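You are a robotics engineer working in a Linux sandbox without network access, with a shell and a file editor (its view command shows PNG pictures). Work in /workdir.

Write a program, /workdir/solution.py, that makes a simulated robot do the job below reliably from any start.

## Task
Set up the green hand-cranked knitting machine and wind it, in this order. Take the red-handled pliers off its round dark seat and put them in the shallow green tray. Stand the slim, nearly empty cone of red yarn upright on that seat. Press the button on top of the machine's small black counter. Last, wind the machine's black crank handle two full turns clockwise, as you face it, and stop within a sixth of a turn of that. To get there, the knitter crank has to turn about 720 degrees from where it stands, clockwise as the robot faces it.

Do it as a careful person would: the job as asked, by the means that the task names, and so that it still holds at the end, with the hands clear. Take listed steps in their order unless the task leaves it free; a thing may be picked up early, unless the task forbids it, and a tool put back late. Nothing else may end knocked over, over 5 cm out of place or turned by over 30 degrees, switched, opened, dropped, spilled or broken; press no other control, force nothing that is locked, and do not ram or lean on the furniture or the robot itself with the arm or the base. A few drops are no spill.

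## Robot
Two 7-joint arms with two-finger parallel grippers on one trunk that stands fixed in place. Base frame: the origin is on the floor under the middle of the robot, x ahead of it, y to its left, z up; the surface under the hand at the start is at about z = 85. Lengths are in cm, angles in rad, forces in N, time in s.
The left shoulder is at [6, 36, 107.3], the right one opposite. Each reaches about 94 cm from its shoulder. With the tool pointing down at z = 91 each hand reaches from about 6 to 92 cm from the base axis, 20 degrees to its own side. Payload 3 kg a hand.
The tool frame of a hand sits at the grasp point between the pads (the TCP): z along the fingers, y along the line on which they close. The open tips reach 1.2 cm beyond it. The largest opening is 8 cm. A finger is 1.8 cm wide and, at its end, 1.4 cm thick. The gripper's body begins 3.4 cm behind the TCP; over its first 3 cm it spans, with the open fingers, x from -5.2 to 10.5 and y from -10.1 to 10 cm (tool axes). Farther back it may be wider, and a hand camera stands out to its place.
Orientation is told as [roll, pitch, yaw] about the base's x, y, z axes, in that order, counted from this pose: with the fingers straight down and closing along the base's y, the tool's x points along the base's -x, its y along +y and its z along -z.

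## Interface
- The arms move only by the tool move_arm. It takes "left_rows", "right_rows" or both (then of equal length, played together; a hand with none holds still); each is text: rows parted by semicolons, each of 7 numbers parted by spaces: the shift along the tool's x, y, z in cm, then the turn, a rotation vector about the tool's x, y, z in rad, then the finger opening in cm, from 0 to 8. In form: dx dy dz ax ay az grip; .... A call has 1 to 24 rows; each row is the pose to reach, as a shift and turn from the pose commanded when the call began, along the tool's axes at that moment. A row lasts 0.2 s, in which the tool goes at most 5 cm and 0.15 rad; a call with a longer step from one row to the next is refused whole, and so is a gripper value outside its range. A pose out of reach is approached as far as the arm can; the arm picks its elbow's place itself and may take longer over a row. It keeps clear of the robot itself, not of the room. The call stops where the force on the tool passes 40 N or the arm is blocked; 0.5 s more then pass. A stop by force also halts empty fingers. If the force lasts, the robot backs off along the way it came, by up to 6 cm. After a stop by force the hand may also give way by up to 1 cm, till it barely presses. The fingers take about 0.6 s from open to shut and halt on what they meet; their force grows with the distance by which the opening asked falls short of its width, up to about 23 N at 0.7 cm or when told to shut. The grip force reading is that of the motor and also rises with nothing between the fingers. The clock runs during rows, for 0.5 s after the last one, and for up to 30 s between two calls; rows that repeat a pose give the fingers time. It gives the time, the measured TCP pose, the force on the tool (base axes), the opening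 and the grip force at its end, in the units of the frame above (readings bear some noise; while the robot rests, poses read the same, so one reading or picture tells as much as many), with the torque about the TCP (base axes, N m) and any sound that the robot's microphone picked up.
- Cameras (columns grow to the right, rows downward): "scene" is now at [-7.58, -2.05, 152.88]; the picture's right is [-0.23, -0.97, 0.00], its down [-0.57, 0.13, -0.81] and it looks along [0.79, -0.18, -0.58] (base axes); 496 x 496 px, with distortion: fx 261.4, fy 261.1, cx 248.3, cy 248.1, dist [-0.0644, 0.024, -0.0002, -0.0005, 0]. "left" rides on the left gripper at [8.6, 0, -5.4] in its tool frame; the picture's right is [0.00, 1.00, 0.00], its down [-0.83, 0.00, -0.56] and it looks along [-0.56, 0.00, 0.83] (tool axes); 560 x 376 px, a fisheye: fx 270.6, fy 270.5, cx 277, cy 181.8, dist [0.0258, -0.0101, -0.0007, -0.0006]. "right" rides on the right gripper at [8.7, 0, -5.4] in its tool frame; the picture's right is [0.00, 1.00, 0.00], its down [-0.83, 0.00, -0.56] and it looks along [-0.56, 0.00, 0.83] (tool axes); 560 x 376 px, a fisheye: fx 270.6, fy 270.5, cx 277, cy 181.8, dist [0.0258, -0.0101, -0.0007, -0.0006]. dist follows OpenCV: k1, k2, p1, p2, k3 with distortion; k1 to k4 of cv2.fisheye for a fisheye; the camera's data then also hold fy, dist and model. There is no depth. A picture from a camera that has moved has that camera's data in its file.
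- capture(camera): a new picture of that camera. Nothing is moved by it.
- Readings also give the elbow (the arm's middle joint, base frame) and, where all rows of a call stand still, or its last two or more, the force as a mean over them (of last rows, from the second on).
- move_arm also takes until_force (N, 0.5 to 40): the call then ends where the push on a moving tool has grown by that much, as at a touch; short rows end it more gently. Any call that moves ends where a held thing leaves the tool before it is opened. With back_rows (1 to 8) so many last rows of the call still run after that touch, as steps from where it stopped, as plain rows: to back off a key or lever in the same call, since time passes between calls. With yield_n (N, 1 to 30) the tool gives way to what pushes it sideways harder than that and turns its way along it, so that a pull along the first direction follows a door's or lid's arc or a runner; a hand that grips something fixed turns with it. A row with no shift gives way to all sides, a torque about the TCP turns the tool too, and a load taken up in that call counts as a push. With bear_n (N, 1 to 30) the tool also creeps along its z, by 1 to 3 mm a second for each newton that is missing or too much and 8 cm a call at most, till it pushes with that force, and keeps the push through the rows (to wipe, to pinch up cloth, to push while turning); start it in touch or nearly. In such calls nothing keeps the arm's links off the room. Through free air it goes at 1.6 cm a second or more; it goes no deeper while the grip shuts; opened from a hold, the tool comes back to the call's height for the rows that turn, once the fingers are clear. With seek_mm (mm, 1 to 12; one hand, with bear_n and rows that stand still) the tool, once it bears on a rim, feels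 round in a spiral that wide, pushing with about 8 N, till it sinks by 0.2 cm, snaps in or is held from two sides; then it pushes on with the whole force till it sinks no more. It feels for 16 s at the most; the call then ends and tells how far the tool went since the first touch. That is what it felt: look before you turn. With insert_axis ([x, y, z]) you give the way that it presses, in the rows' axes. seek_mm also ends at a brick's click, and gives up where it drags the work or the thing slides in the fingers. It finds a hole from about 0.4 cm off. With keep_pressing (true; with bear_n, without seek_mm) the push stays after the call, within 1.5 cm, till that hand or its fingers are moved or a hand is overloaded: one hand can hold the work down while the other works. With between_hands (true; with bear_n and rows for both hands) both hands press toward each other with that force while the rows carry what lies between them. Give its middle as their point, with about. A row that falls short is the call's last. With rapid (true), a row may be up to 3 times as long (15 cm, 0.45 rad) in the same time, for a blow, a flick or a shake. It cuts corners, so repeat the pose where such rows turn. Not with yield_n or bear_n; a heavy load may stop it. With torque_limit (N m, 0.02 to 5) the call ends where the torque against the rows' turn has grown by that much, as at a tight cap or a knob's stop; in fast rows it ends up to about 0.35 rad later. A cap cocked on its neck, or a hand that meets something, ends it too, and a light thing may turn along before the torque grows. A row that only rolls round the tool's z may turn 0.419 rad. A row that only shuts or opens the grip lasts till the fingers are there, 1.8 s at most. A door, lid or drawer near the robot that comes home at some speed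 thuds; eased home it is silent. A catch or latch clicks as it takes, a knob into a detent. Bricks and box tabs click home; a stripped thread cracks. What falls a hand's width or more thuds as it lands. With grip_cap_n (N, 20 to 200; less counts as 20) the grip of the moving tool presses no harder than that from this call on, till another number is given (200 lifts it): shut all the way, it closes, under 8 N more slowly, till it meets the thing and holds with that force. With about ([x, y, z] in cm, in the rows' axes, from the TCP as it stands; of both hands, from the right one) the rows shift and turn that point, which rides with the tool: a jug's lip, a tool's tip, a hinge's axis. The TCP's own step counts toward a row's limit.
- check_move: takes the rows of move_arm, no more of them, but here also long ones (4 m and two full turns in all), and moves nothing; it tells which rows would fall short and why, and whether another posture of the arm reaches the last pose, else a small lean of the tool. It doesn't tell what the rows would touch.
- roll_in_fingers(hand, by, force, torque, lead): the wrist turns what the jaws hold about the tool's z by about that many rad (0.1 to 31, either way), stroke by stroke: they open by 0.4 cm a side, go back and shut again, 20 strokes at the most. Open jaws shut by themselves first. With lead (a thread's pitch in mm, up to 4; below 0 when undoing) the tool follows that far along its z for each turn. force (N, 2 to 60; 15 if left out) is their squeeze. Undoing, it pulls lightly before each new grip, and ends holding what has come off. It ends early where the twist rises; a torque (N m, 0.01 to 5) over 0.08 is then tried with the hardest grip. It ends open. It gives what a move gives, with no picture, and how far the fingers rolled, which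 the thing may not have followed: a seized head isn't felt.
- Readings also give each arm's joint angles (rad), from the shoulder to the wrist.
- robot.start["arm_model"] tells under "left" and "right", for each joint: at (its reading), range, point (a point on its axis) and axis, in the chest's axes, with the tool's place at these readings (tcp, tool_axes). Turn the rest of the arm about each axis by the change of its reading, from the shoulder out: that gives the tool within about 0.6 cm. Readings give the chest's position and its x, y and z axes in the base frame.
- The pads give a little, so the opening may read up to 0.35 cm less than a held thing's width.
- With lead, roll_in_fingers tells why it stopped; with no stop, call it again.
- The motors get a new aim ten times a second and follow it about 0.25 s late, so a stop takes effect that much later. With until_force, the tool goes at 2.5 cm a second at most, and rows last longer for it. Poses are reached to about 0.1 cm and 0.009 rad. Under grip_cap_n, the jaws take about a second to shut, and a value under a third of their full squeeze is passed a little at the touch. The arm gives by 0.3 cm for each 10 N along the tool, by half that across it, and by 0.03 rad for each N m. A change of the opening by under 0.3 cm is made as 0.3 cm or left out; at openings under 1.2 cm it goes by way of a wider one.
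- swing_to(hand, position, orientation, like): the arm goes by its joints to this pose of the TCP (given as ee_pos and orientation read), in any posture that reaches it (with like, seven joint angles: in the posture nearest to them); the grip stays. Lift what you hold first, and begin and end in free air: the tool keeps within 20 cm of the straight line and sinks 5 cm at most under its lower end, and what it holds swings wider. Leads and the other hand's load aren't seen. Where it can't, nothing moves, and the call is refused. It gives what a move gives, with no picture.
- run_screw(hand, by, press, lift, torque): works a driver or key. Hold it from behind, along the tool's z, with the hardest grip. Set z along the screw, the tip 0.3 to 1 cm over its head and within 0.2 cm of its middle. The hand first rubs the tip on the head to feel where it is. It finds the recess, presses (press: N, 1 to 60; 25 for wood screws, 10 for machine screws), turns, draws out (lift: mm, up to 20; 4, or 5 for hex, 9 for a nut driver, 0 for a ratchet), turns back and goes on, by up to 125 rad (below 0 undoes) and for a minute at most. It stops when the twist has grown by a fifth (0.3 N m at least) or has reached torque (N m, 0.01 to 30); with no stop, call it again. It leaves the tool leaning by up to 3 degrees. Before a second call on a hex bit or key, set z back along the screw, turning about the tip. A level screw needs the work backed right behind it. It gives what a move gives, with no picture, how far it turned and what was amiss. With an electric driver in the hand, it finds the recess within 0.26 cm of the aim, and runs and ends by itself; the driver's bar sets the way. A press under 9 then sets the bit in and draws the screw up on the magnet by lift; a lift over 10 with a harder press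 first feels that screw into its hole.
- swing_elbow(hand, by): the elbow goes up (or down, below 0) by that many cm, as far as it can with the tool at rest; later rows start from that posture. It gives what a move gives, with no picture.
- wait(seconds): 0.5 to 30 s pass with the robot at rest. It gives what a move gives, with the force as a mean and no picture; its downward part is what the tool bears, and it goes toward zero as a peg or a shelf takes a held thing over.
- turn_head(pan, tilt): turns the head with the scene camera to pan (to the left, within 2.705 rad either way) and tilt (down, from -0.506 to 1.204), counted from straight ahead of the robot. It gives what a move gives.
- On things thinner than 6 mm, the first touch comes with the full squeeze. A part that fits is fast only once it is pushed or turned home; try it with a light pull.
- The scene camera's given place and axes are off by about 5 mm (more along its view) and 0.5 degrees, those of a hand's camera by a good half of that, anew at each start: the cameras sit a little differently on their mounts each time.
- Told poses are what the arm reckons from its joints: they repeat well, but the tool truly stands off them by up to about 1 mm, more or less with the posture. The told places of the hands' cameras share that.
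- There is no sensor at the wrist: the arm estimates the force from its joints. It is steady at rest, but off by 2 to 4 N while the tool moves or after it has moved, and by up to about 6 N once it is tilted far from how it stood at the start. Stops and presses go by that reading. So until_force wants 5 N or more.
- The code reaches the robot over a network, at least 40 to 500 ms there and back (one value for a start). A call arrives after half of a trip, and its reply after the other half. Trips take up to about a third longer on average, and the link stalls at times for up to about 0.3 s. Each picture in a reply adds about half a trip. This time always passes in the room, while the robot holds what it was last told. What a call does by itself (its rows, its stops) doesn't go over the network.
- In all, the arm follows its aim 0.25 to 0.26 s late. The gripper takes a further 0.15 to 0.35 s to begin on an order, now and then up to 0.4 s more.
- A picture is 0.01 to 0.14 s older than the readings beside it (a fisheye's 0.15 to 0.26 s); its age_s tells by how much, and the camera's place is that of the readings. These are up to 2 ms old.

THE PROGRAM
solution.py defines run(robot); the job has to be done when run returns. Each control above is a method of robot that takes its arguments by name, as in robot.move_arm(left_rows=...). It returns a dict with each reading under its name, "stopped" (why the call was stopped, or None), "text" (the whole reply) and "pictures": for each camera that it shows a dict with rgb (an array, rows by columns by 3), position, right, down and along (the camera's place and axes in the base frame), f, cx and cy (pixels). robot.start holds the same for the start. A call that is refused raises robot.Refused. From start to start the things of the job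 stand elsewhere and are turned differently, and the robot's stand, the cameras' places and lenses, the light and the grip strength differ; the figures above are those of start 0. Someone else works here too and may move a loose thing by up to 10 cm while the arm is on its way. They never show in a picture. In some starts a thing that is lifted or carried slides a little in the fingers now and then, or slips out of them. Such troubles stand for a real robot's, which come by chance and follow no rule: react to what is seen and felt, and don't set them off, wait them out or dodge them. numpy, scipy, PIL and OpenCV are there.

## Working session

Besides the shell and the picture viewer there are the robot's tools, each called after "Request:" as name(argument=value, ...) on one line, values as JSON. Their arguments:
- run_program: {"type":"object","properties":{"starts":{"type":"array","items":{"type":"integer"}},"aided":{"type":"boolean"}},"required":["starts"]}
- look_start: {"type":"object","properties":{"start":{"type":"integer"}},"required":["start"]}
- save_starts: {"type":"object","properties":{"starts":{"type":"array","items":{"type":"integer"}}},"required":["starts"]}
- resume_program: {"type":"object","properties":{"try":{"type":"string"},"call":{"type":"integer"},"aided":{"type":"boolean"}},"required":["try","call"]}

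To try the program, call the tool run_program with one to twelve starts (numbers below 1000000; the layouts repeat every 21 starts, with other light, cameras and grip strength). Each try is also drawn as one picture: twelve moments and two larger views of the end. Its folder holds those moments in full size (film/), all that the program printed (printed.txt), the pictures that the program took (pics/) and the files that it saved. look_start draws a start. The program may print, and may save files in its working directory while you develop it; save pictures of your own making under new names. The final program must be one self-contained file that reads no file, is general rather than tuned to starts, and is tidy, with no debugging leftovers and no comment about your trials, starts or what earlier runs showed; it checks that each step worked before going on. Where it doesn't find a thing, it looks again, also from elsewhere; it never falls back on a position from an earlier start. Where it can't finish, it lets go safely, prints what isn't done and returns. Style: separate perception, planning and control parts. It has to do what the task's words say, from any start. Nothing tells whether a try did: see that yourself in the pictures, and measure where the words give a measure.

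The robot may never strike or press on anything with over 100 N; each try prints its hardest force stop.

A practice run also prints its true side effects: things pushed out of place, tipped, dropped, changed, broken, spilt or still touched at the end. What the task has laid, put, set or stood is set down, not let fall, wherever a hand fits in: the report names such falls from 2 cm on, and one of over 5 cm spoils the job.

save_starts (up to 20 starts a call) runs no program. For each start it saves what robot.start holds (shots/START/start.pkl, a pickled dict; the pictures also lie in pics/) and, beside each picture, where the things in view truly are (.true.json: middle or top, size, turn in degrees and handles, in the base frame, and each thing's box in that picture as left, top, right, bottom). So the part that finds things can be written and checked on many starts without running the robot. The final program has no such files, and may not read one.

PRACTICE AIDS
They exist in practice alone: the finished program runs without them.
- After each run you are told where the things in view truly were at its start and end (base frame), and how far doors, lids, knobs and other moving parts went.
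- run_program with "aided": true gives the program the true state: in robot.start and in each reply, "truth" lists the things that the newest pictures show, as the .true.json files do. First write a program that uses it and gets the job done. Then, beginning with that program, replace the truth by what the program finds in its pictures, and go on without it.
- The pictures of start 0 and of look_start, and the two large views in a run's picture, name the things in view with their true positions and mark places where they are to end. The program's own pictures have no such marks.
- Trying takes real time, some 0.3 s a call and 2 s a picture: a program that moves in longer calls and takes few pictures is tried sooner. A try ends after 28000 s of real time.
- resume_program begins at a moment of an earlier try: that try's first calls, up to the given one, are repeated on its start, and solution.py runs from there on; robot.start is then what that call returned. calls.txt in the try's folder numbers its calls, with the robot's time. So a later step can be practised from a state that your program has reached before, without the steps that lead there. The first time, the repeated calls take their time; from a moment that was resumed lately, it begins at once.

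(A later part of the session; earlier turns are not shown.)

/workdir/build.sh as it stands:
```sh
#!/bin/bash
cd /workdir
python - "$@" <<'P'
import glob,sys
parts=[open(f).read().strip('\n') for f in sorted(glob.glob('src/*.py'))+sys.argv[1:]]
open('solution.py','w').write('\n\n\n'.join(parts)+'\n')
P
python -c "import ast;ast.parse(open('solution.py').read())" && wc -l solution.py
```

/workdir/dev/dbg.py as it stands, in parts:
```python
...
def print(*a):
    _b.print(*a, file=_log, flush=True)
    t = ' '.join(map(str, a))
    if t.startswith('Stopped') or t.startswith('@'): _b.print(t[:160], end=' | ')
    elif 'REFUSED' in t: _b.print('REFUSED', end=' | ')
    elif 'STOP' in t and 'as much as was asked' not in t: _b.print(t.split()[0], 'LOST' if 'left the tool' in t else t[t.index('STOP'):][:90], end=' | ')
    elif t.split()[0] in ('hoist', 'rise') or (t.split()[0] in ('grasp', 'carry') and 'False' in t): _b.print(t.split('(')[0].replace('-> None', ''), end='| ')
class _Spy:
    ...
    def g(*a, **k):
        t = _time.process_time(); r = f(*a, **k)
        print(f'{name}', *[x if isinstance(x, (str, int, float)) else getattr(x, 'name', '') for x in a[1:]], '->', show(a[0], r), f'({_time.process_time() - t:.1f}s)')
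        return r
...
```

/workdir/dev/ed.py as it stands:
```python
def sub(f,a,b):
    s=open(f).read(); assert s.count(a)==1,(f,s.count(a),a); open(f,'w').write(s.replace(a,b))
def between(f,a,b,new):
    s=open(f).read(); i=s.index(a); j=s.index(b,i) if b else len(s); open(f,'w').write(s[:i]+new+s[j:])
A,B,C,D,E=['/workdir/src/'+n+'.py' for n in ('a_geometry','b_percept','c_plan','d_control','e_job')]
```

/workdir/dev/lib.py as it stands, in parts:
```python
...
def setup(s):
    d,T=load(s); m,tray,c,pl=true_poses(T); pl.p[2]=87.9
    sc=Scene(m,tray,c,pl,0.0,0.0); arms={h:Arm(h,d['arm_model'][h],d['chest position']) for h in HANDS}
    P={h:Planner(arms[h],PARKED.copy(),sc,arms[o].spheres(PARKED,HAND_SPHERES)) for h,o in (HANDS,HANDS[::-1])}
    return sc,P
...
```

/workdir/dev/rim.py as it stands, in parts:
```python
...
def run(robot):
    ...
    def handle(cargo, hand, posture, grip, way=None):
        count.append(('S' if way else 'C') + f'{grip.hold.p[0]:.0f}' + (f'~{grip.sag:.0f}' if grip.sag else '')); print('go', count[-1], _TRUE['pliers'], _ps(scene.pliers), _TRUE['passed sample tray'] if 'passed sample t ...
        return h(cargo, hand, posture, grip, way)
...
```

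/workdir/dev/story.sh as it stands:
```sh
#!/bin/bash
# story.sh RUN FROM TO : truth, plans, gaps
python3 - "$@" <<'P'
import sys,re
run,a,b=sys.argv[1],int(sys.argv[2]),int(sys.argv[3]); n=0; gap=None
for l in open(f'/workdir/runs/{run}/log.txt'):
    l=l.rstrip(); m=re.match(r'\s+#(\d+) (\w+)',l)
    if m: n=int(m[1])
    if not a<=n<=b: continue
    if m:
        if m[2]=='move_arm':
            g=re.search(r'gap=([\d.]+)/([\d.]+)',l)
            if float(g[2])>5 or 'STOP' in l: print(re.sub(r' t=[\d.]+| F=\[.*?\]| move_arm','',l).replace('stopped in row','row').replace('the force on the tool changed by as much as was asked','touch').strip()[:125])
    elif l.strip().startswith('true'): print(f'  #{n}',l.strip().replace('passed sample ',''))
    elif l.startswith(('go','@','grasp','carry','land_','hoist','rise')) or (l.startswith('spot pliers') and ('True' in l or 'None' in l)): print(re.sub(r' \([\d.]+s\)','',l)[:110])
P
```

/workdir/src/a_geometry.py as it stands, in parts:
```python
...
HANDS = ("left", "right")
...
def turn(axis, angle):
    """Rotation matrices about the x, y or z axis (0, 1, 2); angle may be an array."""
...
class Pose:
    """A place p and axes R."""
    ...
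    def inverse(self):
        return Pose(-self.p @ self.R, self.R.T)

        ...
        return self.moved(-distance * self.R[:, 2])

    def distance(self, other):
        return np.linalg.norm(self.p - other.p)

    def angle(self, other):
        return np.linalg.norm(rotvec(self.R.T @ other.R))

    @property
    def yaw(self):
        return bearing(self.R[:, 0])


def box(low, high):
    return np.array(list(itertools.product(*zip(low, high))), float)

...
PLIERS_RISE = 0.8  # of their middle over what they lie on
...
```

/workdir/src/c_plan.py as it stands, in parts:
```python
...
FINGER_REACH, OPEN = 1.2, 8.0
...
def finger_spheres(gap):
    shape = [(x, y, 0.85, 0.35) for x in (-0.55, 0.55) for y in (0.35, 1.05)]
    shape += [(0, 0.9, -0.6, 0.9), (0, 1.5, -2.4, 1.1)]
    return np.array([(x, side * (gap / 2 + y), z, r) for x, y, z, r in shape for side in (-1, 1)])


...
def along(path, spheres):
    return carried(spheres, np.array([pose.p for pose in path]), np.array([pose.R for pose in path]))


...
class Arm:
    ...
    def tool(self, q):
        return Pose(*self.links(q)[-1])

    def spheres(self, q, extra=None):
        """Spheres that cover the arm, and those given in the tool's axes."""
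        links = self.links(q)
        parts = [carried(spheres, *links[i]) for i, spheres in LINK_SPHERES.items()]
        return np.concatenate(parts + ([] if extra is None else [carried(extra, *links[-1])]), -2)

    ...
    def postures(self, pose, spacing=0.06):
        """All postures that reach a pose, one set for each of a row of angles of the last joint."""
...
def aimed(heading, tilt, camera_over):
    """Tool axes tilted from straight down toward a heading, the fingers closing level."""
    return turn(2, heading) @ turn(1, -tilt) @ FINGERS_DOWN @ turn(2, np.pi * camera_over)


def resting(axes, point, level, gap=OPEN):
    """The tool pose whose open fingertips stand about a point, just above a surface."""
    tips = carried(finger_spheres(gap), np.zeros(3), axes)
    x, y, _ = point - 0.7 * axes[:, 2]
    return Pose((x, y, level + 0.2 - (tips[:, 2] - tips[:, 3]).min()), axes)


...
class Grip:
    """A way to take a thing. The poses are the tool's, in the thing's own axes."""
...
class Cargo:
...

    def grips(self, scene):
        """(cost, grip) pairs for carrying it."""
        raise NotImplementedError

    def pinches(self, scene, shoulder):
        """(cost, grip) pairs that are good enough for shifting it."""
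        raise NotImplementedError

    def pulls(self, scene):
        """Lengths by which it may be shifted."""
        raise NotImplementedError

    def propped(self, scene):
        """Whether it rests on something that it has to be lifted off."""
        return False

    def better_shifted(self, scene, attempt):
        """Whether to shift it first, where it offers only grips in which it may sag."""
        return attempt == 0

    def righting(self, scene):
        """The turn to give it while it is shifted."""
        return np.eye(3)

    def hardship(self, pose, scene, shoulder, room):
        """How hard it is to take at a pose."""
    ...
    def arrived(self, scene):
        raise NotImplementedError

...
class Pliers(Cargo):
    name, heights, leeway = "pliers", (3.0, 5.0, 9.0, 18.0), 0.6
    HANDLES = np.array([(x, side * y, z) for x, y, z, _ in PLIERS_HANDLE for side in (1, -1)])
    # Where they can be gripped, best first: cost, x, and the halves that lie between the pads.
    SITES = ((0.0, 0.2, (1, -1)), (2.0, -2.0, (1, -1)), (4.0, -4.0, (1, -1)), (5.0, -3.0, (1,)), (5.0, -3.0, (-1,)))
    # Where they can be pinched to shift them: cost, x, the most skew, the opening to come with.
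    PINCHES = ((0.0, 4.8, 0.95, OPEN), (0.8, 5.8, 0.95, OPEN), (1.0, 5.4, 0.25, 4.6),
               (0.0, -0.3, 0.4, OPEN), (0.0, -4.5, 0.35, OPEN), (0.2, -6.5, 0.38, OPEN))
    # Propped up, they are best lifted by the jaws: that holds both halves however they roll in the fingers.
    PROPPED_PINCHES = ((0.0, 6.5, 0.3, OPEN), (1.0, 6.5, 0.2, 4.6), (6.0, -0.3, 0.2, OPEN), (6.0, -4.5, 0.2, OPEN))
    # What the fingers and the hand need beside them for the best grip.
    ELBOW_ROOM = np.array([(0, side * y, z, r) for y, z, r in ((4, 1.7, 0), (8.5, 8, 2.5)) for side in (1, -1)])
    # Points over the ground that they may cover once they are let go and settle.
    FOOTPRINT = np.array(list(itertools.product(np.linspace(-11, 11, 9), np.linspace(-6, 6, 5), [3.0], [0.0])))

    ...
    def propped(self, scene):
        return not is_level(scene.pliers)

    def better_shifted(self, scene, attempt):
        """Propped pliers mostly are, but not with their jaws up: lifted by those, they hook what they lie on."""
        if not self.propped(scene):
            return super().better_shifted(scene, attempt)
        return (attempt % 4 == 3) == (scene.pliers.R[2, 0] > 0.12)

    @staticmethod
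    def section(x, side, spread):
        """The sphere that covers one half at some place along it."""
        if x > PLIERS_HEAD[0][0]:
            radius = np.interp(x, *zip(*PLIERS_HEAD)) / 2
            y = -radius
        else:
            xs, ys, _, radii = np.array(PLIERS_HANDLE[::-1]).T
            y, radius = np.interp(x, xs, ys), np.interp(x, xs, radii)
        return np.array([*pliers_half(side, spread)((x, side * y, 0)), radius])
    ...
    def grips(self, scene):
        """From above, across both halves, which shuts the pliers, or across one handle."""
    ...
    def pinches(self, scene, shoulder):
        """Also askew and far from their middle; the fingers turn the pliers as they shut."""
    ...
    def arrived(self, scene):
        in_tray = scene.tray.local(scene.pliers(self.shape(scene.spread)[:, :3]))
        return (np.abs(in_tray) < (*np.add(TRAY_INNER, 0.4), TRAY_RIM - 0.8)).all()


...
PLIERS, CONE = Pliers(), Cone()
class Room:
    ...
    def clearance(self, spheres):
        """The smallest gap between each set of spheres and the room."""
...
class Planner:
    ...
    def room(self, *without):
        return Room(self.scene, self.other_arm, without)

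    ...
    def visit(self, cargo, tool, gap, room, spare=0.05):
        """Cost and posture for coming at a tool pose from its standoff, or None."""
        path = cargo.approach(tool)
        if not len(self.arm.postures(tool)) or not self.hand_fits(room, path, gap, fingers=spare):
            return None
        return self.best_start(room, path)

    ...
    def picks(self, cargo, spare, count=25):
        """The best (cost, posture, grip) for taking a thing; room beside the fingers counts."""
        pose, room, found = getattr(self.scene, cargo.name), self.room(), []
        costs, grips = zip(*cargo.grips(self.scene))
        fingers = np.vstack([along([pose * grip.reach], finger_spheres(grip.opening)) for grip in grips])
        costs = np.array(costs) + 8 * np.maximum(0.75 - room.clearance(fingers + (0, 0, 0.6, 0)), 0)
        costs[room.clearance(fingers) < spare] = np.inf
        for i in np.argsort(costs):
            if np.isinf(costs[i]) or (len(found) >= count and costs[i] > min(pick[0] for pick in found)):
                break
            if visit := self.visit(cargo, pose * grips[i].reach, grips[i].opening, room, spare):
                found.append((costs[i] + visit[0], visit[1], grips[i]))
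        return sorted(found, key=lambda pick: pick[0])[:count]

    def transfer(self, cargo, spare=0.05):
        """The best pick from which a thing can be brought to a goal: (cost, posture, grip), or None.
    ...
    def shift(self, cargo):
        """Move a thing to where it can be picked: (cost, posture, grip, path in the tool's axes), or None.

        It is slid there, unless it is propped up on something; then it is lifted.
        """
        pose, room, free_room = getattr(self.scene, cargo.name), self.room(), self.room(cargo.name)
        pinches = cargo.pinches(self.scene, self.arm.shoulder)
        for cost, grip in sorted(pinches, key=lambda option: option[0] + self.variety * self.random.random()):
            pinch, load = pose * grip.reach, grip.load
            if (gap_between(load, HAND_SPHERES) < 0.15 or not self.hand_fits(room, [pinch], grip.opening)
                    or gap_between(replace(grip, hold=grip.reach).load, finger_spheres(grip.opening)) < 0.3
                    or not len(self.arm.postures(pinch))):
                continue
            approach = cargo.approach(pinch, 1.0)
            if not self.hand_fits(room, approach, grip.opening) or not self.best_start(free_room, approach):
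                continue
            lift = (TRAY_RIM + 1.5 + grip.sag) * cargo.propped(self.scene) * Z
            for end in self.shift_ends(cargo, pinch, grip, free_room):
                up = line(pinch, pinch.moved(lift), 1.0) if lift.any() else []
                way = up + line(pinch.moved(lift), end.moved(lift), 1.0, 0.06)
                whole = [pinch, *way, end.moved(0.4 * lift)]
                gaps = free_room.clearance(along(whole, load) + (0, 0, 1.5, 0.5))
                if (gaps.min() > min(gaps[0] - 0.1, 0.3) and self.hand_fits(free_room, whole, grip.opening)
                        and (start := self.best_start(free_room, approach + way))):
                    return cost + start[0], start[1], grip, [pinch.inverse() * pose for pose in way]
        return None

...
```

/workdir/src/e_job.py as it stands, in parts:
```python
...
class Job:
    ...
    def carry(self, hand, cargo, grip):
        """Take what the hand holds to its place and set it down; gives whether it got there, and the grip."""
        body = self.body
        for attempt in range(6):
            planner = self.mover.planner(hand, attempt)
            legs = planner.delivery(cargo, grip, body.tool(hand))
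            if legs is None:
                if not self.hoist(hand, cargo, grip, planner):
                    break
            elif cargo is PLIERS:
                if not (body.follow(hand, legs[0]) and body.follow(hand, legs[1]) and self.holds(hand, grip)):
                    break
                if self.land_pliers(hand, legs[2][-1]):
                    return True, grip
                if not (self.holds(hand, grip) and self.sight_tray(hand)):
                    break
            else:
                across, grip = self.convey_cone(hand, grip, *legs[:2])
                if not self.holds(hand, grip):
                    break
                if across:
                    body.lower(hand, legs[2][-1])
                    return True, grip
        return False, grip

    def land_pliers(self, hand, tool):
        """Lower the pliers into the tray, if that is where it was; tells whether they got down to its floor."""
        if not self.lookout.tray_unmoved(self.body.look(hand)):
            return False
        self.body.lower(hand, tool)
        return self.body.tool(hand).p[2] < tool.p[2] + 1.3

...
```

View /tmp/show.png

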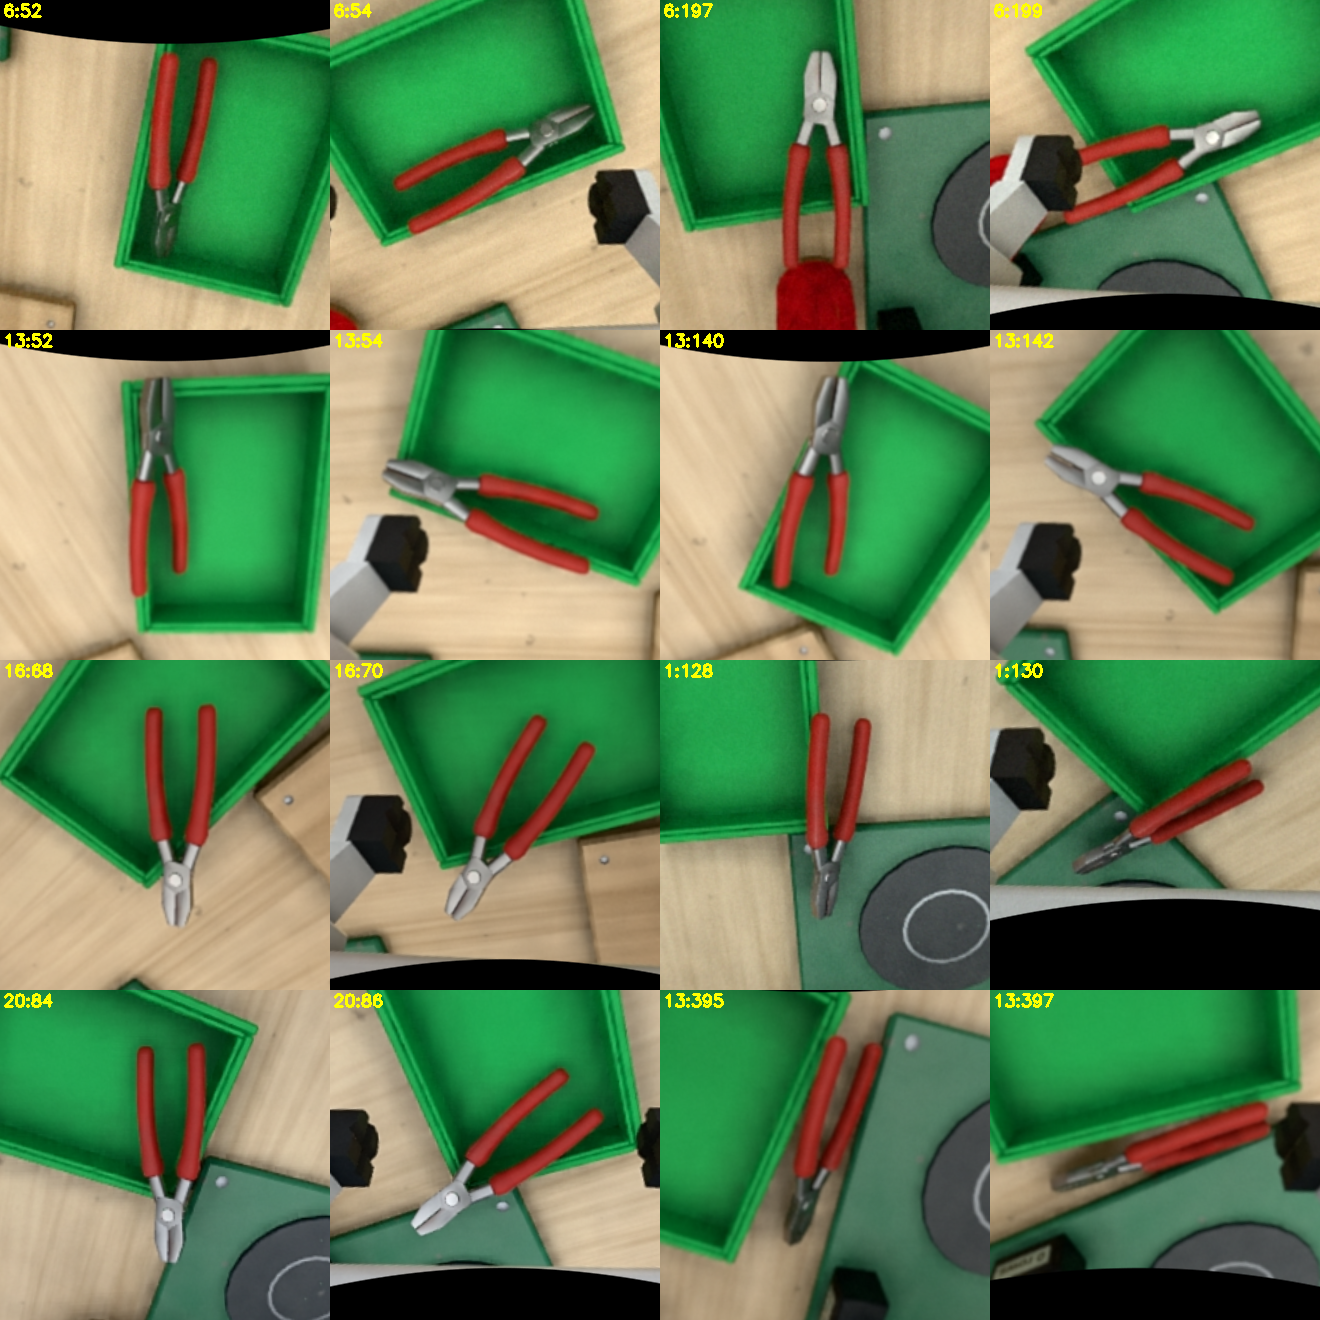

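```bash
cd /workdir && dev/story.sh 033_start6 55 76; echo; dev/story.sh 033_start6 200 235; echo; dev/story.sh 033_start16 72 125; echo;  dev/story.sh 033_start20 88 130; echo; dev/story.sh 033_start1 130 150
```

```text
spot pliers True [51.22 16.7  86.38] rpy [-56.   6.  90.] spread 0.09
@n51 at [ 1. -5.  3.] t45 tray 0.1/0
go S6 ([51.4, 16.7, 87.9], 92.0, 45) [51.22 16.7  86.38] rpy [-56.   6.  90.] ([46.3, 16.0, 86.7], 88.0, 0)
spot pliers True [50.65 16.75 86.38] rpy [-56.   6.  91.] spread 0.19
#65 l n=18 p=[50.6, 23.18, 86.85] o=[0.012, 0.005, 1.583] gap=3.63/39.6
#66 l n=2 p=[50.6, 23.18, 86.85] o=[0.012, 0.005, 1.583] gap=3.63/39.5
grasp left pliers  -> True
#67 l n=18 p=[63.4, 21.6, 91.67] o=[0.344, -0.096, 1.548] gap=3.26/41.2
#68 l n=3 p=[63.4, 21.54, 88.85] o=[0.361, -0.078, 1.543] gap=3.23/41.1
#69 l n=13 p=[63.44, 21.66, 87.56] o=[0.366, -0.093, 1.541] gap=3.26/41.0 STOP row 9 (left hand): touch; the commanded pose n
#70 l n=6 p=[63.4, 21.68, 87.58] o=[0.367, -0.092, 1.545] gap=3.23/41.3 STOP row 3 (left hand): touch; the commanded pose now
  #74 true pliers [62.1, 14.4, 86.2] 79.0 1
  #74 true tray [57.6, 13.8, 86.7] 91.0 0
spot pliers False None spread 0.19

spot pliers True [62.43  7.7  86.91] rpy [-13.  10.  84.] spread 0.03
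@n196 at [-7. -5.  3.] t16 tray 0.2/0
go S6 ([62.9, 7.7, 88.3], 83.0, 16) [62.43  7.7  86.91] rpy [-13.  10.  84.] ([57.9, 13.9, 86.7], 93.0, 0)
spot pliers True [62.02  8.14 86.91] rpy [-13.  10.  83.] spread 0.08
#212 l n=18 p=[62.92, 14.55, 86.83] o=[0.007, 0.0, 1.444] gap=3.66/37.6
#213 l n=2 p=[62.92, 14.55, 86.83] o=[0.007, 0.0, 1.444] gap=3.65/37.0
grasp left pliers  -> True
#214 l n=24 p=[44.85, 12.66, 91.83] o=[0.188, -0.135, 1.696] gap=3.26/41.2
#215 l n=4 p=[41.07, 12.17, 91.96] o=[0.232, -0.171, 1.758] gap=3.17/41.4
#216 l n=5 p=[40.98, 12.18, 89.83] o=[0.258, -0.173, 1.752] gap=3.17/41.1 STOP row 4 (left hand): touch; the commanded pose n
#217 l n=23 p=[41.08, 12.15, 89.1] o=[0.27, -0.171, 1.756] gap=3.26/40.8 STOP row 7 (left hand): touch; the commanded pose no
#218 l n=19 p=[41.14, 12.04, 88.72] o=[0.295, -0.171, 1.758] gap=3.28/41.3 STOP row 5 (left hand): touch; the commanded pose 
#219 l n=17 p=[41.11, 12.11, 87.55] o=[0.297, -0.174, 1.768] gap=3.42/40.9 STOP row 9 (left hand): touch; the commanded pose 
#220 l n=11 p=[41.09, 12.12, 87.58] o=[0.302, -0.173, 1.77] gap=3.39/40.9 STOP row 2 (left hand): touch; the commanded pose n
  #224 true pliers [41.7, 4.7, 88.4] 96.0 17
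  #224 true tray [35.4, 9.9, 86.7] 109.0 0
spot pliers False None spread 0.08
spot pliers True [41.2   4.48 87.44] rpy [-14.  14.  96.] spread 0.02
go S6 ([41.7, 4.7, 88.4], 96.0, 17) [41.2   4.48 87.44] rpy [-14.  14.  96.] ([35.4, 9.9, 86.7], 109.0, 0)

spot pliers True [59.84 23.   87.87] rpy [ 19. -11. -43.] spread 0.03
@n67 at [-5. -5.  3.] t26 tray 0.2/0
go C0~4 ([59.3, 22.2, 88.4], -43.0, 26) [59.84 23.   87.87] rpy [ 19. -11. -43.] ([53.9, 26.3, 86.7], 96.0, 0)
spot pliers True [60.16 22.75 87.87] rpy [ 19. -11. -43.] spread 0.03
spot pliers True [60.17 22.78 87.87] rpy [ 19. -11. -42.] spread 0.06
#81 l n=2 p=[60.34, 22.63, 87.32] o=[-0.002, -0.182, -0.747] gap=2.35/43.9
grasp left pliers  -> True
  #85 true pliers [58.0, 22.3, 88.1] -46.0 33
  #85 true tray [52.3, 22.8, 86.7] 117.0 0
spot pliers True [58.69 22.97 87.53] rpy [ 16.  -2. -47.] spread 0.02
go S7 ([58.0, 22.3, 88.1], -46.0, 33) [58.69 22.97 87.53] rpy [ 16.  -2. -47.] ([52.3, 22.8, 86.7], 117.0, 0)
spot pliers True [58.71 23.16 87.53] rpy [ 16.  -2. -46.] spread 0.04
#96 l n=12 p=[63.2, 18.5, 89.73] o=[-0.002, 0.004, -0.503] gap=7.96/0.1 STOP row 7 (left hand): touch; the commanded pose now
grasp left pliers  -> False
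spot pliers True [58.47 23.24 87.87] rpy [ 36.  -8. -46.] spread 0.08
go S7 ([58.0, 22.3, 88.1], -46.0, 33) [58.47 23.24 87.87] rpy [ 36.  -8. -46.] ([52.3, 22.8, 86.7], 117.0, 0)
spot pliers True [58.05 22.92 87.87] rpy [ 36.  -8. -46.] spread 0.11
spot pliers True [57.8  23.42 87.87] rpy [ 36.  -8. -46.] spread 0.10
#112 l n=18 p=[62.41, 18.82, 89.39] o=[0.1, -0.003, 2.19] gap=2.1/16.8
#113 l n=2 p=[62.35, 18.81, 89.41] o=[0.098, -0.004, 2.189] gap=1.35/43.0
grasp left pliers  -> True
#114 l n=22 p=[64.58, 1.91, 94.23] o=[0.466, -0.084, 2.848] gap=1.23/37.5
#115 l n=7 p=[64.62, 2.01, 91.39] o=[0.476, -0.084, 2.852] gap=0.92/42.8 STOP row 5 (left hand): touch; the commanded pose no
#116 l n=24 p=[64.65, 1.93, 90.99] o=[0.471, -0.087, 2.855] gap=0.92/42.7 STOP row 5 (left hand): touch; the commanded pose n
#117 l n=24 p=[64.61, 1.97, 90.96] o=[0.473, -0.084, 2.85] gap=0.92/43.2 STOP row 3 (left hand): touch; the commanded pose no
  #121 true pliers [59.2, 2.0, 88.2] -9.0 49
  #121 true nearly empty cone [56.9, -15.9, 93.7] 60.0 0
  #121 true tray [54.1, -2.3, 86.7] 163.0 0
spot pliers False None spread 0.10

spot pliers True [67.04 11.01 89.08] rpy [ 10. -13. -74.] spread 0.00
@n83 at [-8.  4.  4.] t27 tray 0.2/0
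go C0~4 ([66.7, 10.9, 88.5], -74.0, 27) [67.04 11.01 89.08] rpy [ 10. -13. -74.] ([59.3, 15.3, 86.7], -4.0, 0)
spot pliers True [67.05 11.2  89.08] rpy [ 10. -13. -73.] spread 0.00
spot pliers True [67.25 10.85 89.08] rpy [ 10. -13. -73.] spread 0.00
#96 l n=2 p=[67.47, 10.83, 90.18] o=[-0.002, -0.241, -1.276] gap=1.74/26.4
grasp left pliers  -> True
  #100 true pliers [65.9, 11.0, 88.3] -71.0 30
  #100 true tray [58.3, 15.1, 86.7] -6.0 0
spot pliers True [66.35 11.08 88.86] rpy [ 26. -10. -71.] spread 0.00
go C0~4 ([65.9, 11.0, 88.3], -71.0, 30) [66.35 11.08 88.86] rpy [ 26. -10. -71.] ([58.3, 15.1, 86.7], -6.0, 0)
spot pliers True [66.35 10.98 88.86] rpy [ 26. -10. -71.] spread 0.00
spot pliers True [66.42 10.99 88.86] rpy [ 26. -10. -70.] spread 0.00
#112 l n=2 p=[66.48, 11.03, 89.13] o=[-0.068, -0.169, -1.225] gap=2.81/26.5
grasp left pliers  -> True
  #116 true pliers [66.1, 11.1, 88.1] -70.0 50
  #116 true tray [56.6, 10.5, 86.7] 20.0 0
spot pliers True [66.59 10.94 88.49] rpy [ 52.  -5. -68.] spread 0.02
go C0~4 ([66.1, 11.1, 88.1], -70.0, 50) [66.59 10.94 88.49] rpy [ 52.  -5. -68.] ([56.6, 10.5, 86.7], 20.0, 0)
spot pliers True [66.59 10.94 88.49] rpy [ 52.  -5. -68.] spread 0.02
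spot pliers True [66.52 10.98 88.49] rpy [ 52.  -5. -69.] spread 0.02
#128 l n=2 p=[66.62, 10.74, 87.29] o=[0.004, 0.014, -1.194] gap=2.93/27.1
grasp left pliers  -> True

spot pliers True [80.03 22.05 87.92] rpy [-40.  -1. -99.] spread 0.05
@n127 at [-10.  -8.   4.] t40 tray 0.1/1
go S7 ([79.3, 22.3, 88.9], -98.0, 40) [80.03 22.05 87.92] rpy [-40.  -1. -99.] ([71.5, 32.2, 86.7], -88.0, 0)
spot pliers True [80.23 22.65 87.92] rpy [-40.  -1. -99.] spread 0.05
spot pliers True [80.33 22.95 87.92] rpy [-40.  -1. -99.] spread 0.08
#144 l n=2 p=[79.23, 16.62, 88.21] o=[-0.054, 0.002, 1.41] gap=0.94/37.3
grasp left pliers  -> True
#145 l n=24 p=[60.75, 12.25, 93.3] o=[-0.352, -0.019, 1.714] gap=0.94/36.9
#146 l n=3 p=[57.89, 11.65, 93.16] o=[-0.4, -0.005, 1.765] gap=0.94/36.4
#147 l n=6 p=[57.89, 11.61, 87.56] o=[-0.403, -0.026, 1.761] gap=0.94/37.1
#148 l n=12 p=[57.89, 11.57, 86.95] o=[-0.403, -0.024, 1.759] gap=0.94/36.9 STOP row 5 (left hand): touch; the commanded pose
#149 l n=9 p=[57.87, 11.56, 86.91] o=[-0.403, -0.014, 1.758] gap=0.94/36.2 STOP row 3 (left hand): touch; the commanded pose 
```

```bash
cd /workdir && cp -r src old/src_033 && cat > /tmp/e.py <<'P'
exec(open('/workdir/dev/ed.py').read())
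sub(C,'''    @property
    def load(self):''','''    @property
    def stroke(self):
        """Spheres that cover the fingers on their way from open to shut, in the tool's axes."""
        return np.vstack([finger_spheres(gap) for gap in np.linspace(self.opening, self.width, 4)])

    @property
    def load(self):''')
sub(C,'''    SITES = ((0.0, 0.2, (1, -1)), (2.0, -2.0, (1, -1)), (4.0, -4.0, (1, -1)), (5.0, -3.0, (1,)), (5.0, -3.0, (-1,)))
''','''    SITES = ((0.0, 0.2, (1, -1)), (2.0, -2.0, (1, -1)), (4.0, -4.0, (1, -1)),
             *((cost, x, (side,)) for cost, x in ((4.5, -1.0), (5.0, -3.0), (6.5, -5.5)) for side in (1, -1)))
''')
between(C,'''    def better_shifted(self, scene, attempt):
        """Propped''','''    @staticmethod
    def section''','''    def better_shifted(self, scene, attempt):
        """Propped pliers hardly are: pinched at one end, they may hook what they lie on with the other."""
        return attempt % 4 == 3 if self.propped(scene) else attempt == 0

''')
between(C,'''    def grips(self, scene):
        """From above''','''    def pinches(self, scene, shoulder):
        """Also askew''','''    def grips(self, scene):
        """From above, across both halves, which shuts the pliers, or across one handle."""
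        pliers = scene.pliers
        unrolled = turn(2, pliers.yaw) @ turn(1, -np.arcsin(pliers.R[2, 0]))
        for site_cost, x, sides in self.SITES:
            shuts = len(sides) == 2
            spread = 0.0 if shuts else scene.spread
            lying, held = (np.array([self.section(x, side, s) for side in sides]) for s in (scene.spread, spread))
            span, width = (np.ptp(spheres[:, 1]) + 2 * spheres[0, 3] for spheres in (lying, held))
            site, contacts, shape = held[:, :3].mean(0), pliers(lying[:, :3]), self.shape(spread)
            frame = Pose((*contacts.mean(0)[:2], contacts[:, 2].min()), unrolled) * Pose(-site)
            depths, sag = [PLIERS_RISE], 2.0 * (abs(x) > 1) if shuts else 6.0
            if self.propped(scene):
                depths, sag = (1.8, 1.3, 0.9, 0.5), min(4 + 2 * abs(x) + 2 * (not shuts), 12)
                site_cost += 14 * shuts * max(abs(pliers.R[2, 1]) - 0.2, 0)  # the pads would roll them on edge
            openings = [opening for opening in (span + 3.2, span + 1.3) if opening < OPEN + 2]
            for depth, opening, pitch, roll, over in itertools.product(
                    depths, np.minimum(openings, OPEN), np.radians(np.arange(-36, 37, 6)),
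                    np.radians([0, -4, 4]), (True, False)):
                hold = resting(turn(0, roll) @ aimed(0, pitch, over), site, -depth, opening)
                cost = 2.5 * abs(pitch) + 20 * abs(roll) + 0.8 * (opening < span + 2) + 1.5 * (depths[0] - depth) ** 2
                yield site_cost + cost, Grip(pliers.inverse() * frame * hold, hold, opening,
                                             min(opening, width + 1.5), width, shape, sag)

''')
sub(C,'''        pose, room, found = getattr(self.scene, cargo.name), self.room(), []
        costs, grips''','''        pose, room, free_room, found = getattr(self.scene, cargo.name), self.room(), self.room(cargo.name), []
        costs, grips''')
sub(C,'''            if visit := self.visit(cargo, pose * grips[i].reach, grips[i].opening, room, spare):
                found.append((costs[i] + visit[0], visit[1], grips[i]))
''','''            grip, tool = grips[i], pose * grips[i].reach
            if (free_room.clearance(along([tool], grip.stroke))[0] > spare
                    and (visit := self.visit(cargo, tool, grip.opening, room, spare))):
                found.append((costs[i] + visit[0], visit[1], grip))
''')
sub(C,'''                    or not len(self.arm.postures(pinch))):''','''                    or free_room.clearance(along([pinch], grip.stroke))[0] < 0 or not len(self.arm.postures(pinch))):''')
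P
python /tmp/e.py && cat > dev/pl8.py <<'P'
"""plans for the propped states met in drills"""
exec(open('/workdir/dev/lib.py').read())
import re
def states(run):
    lay=int(run.split('start')[1])%21; est=None; tray=None; m=None; cone=None
    for l in open(f'/workdir/runs/{run}/log.txt'):
        nums=lambda s:[float(x) for x in re.findall(r'-?\d+\.?\d*',s)]
        if l.startswith('spot pliers') and 'rpy' in l: est=nums(l)
        elif l.startswith('spot tray True'): tray=nums(l)
        elif l.startswith('refine_machine') and 'True' in l: m=nums(l)
        elif l.startswith('@n'): yield lay,l.split()[0][2:],est,tray,m
def rp(v): return Pose(v[:3],Rotation.from_euler('xyz',np.radians(v[3:6])).as_matrix())
if __name__=='__main__':
  for run in sys.argv[1:]:
    for lay,n,est,tray,m in states(run):
        sc,P=setup(lay); sc.pliers,sc.spread,sc.tray,sc.machine=rp(est),est[6],rp(tray),rp(m)
        if PLIERS.arrived(sc): continue
        t0=time.time(); loc=sc.tray.inverse()*sc.pliers
        o=f'{run}:{n} at {loc.p.round(0)} rpy {np.degrees(Rotation.from_matrix(loc.R).as_euler("xyz")).round()}'
        for spare in (0.05,-0.4):
            tr=[(r[0],h,r) for h in HANDS if (r:=P[h].transfer(PLIERS,spare))]
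            if tr:
                c,h,(_,q,g)=min(tr,key=lambda x:x[0]); tool=sc.pliers*g.reach; low=along([tool],finger_spheres(g.opening))[0]
                o+=f' | {spare} {h[0]} c{c:.1f} x{g.hold.p[0]:.1f} y{g.hold.p[1]:.1f} w{g.width:.1f} op{g.opening:.1f} depth{-(along([g.hold],finger_spheres(g.opening))[0]@(0,0,1,-1)).min():.1f} tipz{(low[:,2]-low[:,3]).min()-85:.1f}'; break
        else: o+=' | NONE shift '+str([h for h in HANDS if P[h].shift(PLIERS)])
        print(o,f'({time.time()-t0:.0f}s)',flush=True)
P
(python dev/pl8.py 033_start6 033_start13 033_start16 033_start1 033_start20 > /tmp/a.txt 2>&1 &  python dev/pl8.py 033_start8 031_start2 031_start8 031_start16 031_start20 > /tmp/b.txt 2>&1; wait); cat /tmp/a.txt /tmp/b.txt
```

```text
033_start6:51 at [ 1. -5.  1.] rpy [-56.   6.   2.] | 0.05 l c11.8 x-5.4 y-2.5 w1.3 op4.5 depth0.3 tipz3.7 (3s)
033_start6:119 at [ 2. -7.  4.] rpy [ 4. -1. 36.] | 0.05 l c1.7 x0.2 y0.0 w4.9 op8.0 depth1.6 tipz2.5 (2s)
033_start6:196 at [-7. -4.  2.] rpy [-13.  10.  -9.] | 0.05 l c12.9 x-5.5 y-2.2 w1.3 op2.6 depth1.6 tipz1.7 (3s)
033_start13:51 at [-2. -6.  3.] rpy [ 48.  -4. 180.] | 0.05 l c8.5 x-0.9 y2.1 w1.5 op4.7 depth0.7 tipz3.5 (2s)
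033_start13:139 at [-0. -6.  3.] rpy [  27.   -8. -161.] | 0.05 l c9.4 x-0.9 y2.0 w1.5 op4.7 depth0.3 tipz3.6 (3s)
033_start13:352 at [-2.  7.  5.] rpy [ 10. -25.  66.] | 0.05 l c2.5 x0.3 y0.0 w4.9 op8.0 depth1.1 tipz3.5 (2s)
033_start13:394 at [-0. 11.  1.] rpy [-43.   8.   7.] | 0.05 l c12.6 x-5.6 y-2.1 w1.3 op4.5 depth0.3 tipz3.3 (2s)
033_start16:67 at [-4. -6.  3.] rpy [  19.  -11. -139.] | 0.05 l c12.9 x-5.5 y-2.2 w1.3 op2.6 depth0.7 tipz0.3 (2s)
033_start1:67 at [-13.  -4.   3.] rpy [-16.  22. 157.] | 0.05 l c7.8 x-3.8 y0.0 w5.4 op8.0 depth1.6 tipz2.4 (5s)
033_start1:127 at [-10.  -8.   3.] rpy [-40.  -1. 169.] | 0.05 l c8.8 x-2.9 y-2.2 w1.4 op4.6 depth0.7 tipz3.5 (3s)
033_start1:241 at [ 4. -4.  4.] rpy [-1.  3. 34.] | 0.05 l c4.2 x0.2 y0.0 w4.9 op8.0 depth0.3 tipz3.7 (2s)
033_start1:309 at [ 7. -5.  2.] rpy [ -5. -12. -17.] | 0.05 l c10.8 x-5.5 y2.1 w1.3 op2.6 depth0.7 tipz0.3 (2s)
033_start20:83 at [-8.  3.  4.] rpy [ 10. -13. 110.] | 0.05 l c5.1 x0.3 y0.0 w4.9 op8.0 depth0.3 tipz3.6 (2s)
033_start20:332 at [-7.  3.  3.] rpy [  -4.  -18. -174.] | 0.05 l c7.0 x0.4 y0.0 w4.9 op8.0 depth0.3 tipz3.0 (2s)
033_start20:376 at [-5. 12.  2.] rpy [   1.  -12. -122.] | 0.05 l c6.1 x0.3 y0.0 w4.9 op6.2 depth0.3 tipz1.6 (2s)
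033_start8:52 at [-6. -2.  3.] rpy [ 11. -12. 175.] | 0.05 l c12.0 x-5.5 y-2.1 w1.3 op2.6 depth0.3 tipz0.6 (2s)
033_start8:98 at [-7. -4.  3.] rpy [   4.  -15. -169.] | 0.05 l c10.4 x-3.0 y-2.0 w1.4 op2.7 depth1.1 tipz0.6 (2s)
033_start8:165 at [-6. -9.  2.] rpy [ -69.    7. -177.] | 0.05 l c8.1 x-3.0 y-2.0 w1.4 op4.6 depth0.7 tipz3.6 (2s)
033_start8:240 at [-5. -6.  4.] rpy [  27.    1. -165.] | 0.05 l c5.3 x0.2 y0.0 w4.9 op8.0 depth1.6 tipz1.3 (2s)
031_start2:52 at [-12.   5.   4.] rpy [ -7. -13.   3.] | 0.05 l c3.0 x0.1 y0.0 w4.9 op8.0 depth0.7 tipz3.3 (4s)
031_start2:115 at [-7.  3.  4.] rpy [33. -9. 72.] | 0.05 l c8.1 x-0.9 y2.0 w1.5 op4.7 depth1.1 tipz4.0 (4s)
031_start2:200 at [-4.  8.  5.] rpy [ 4. -3. 42.] | 0.05 l c1.9 x0.3 y0.0 w4.9 op8.0 depth1.1 tipz3.4 (4s)
031_start2:280 at [-3.  4.  4.] rpy [  4. -17.  54.] | 0.05 l c4.5 x-2.0 y0.0 w5.2 op6.6 depth1.6 tipz1.1 (3s)
031_start8:52 at [-7. -2.  2.] rpy [ 10. -12. 174.] | 0.05 l c11.7 x-5.5 y-2.1 w1.3 op2.6 depth0.7 tipz0.2 (2s)
031_start8:213 at [-9. -4.  4.] rpy [  10.  -20. -159.] | 0.05 l c7.1 x0.5 y0.0 w4.9 op8.0 depth0.3 tipz3.5 (2s)
031_start16:78 at [-5. -5.  2.] rpy [   6.   -7. -165.] | 0.05 l c10.3 x-3.0 y-2.0 w1.4 op2.7 depth0.7 tipz0.6 (3s)
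031_start16:169 at [-9. -6.  4.] rpy [  -2.    2. -180.] | 0.05 l c3.7 x-2.0 y0.0 w5.2 op8.0 depth1.6 tipz2.4 (2s)
031_start16:240 at [-14.  -0.   3.] rpy [-13.  15. 176.] | 0.05 l c2.0 x0.2 y0.0 w4.9 op8.0 depth1.6 tipz1.1 (2s)
031_start16:300 at [-13.  -0.   1.] rpy [24.  6. 87.] | 0.05 l c9.0 x-3.0 y2.0 w1.4 op2.7 depth1.1 tipz1.1 (2s)
031_start20:67 at [-9.  3.  4.] rpy [ 24. -17. 111.] | 0.05 l c9.3 x-1.1 y1.8 w1.5 op4.7 depth0.3 tipz3.6 (3s)
031_start20:209 at [-4. -4.  3.] rpy [   3.  -16. -137.] | 0.05 l c6.5 x-4.0 y0.0 w5.4 op8.0 depth1.6 tipz0.4 (4s)
031_start20:400 at [-3. -7.  3.] rpy [  10.  -16. -178.] | 0.05 l c1.8 x0.2 y0.0 w4.9 op8.0 depth1.6 tipz1.1 (2s)
```

```bash
cd /workdir && cat > /tmp/e.py <<'P'
exec(open('/workdir/dev/ed.py').read())
sub(E,'if self.land_pliers(hand, legs[2][-1]):','if self.land_pliers(hand, grip, legs[2][-1]):')
sub(E,'def land_pliers(self, hand, tool):','def land_pliers(self, hand, grip, tool):')
sub(E,'return self.body.tool(hand).p[2] < tool.p[2] + 1.3','return self.body.tool(hand).p[2] < tool.p[2] + 1.3 + 0.3 * grip.sag')
sub('/workdir/dev/rim.py',"f'{grip.hold.p[0]:.0f}' + (","f'{grip.hold.p[0]:.0f}' + 'h' * (grip.width < 2 and not way) + (")
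sub('/workdir/dev/dbg.py',"elif t.split()[0] in ('hoist', 'rise') or (t.split()[0] in ('grasp', 'carry') and 'False' in t): _b.print(t.split('(')[0].replace('-> None', ''), end='| ')","elif t.split()[0] in ('hoist', 'rise') or (t.split()[0] in ('grasp', 'carry') and 'False' in t): _b.print('!' + t.split()[0], end=' ')")
P
python /tmp/e.py && ./build.sh dev/dbg.py dev/rim.py
```

```text
2227 solution.py
```

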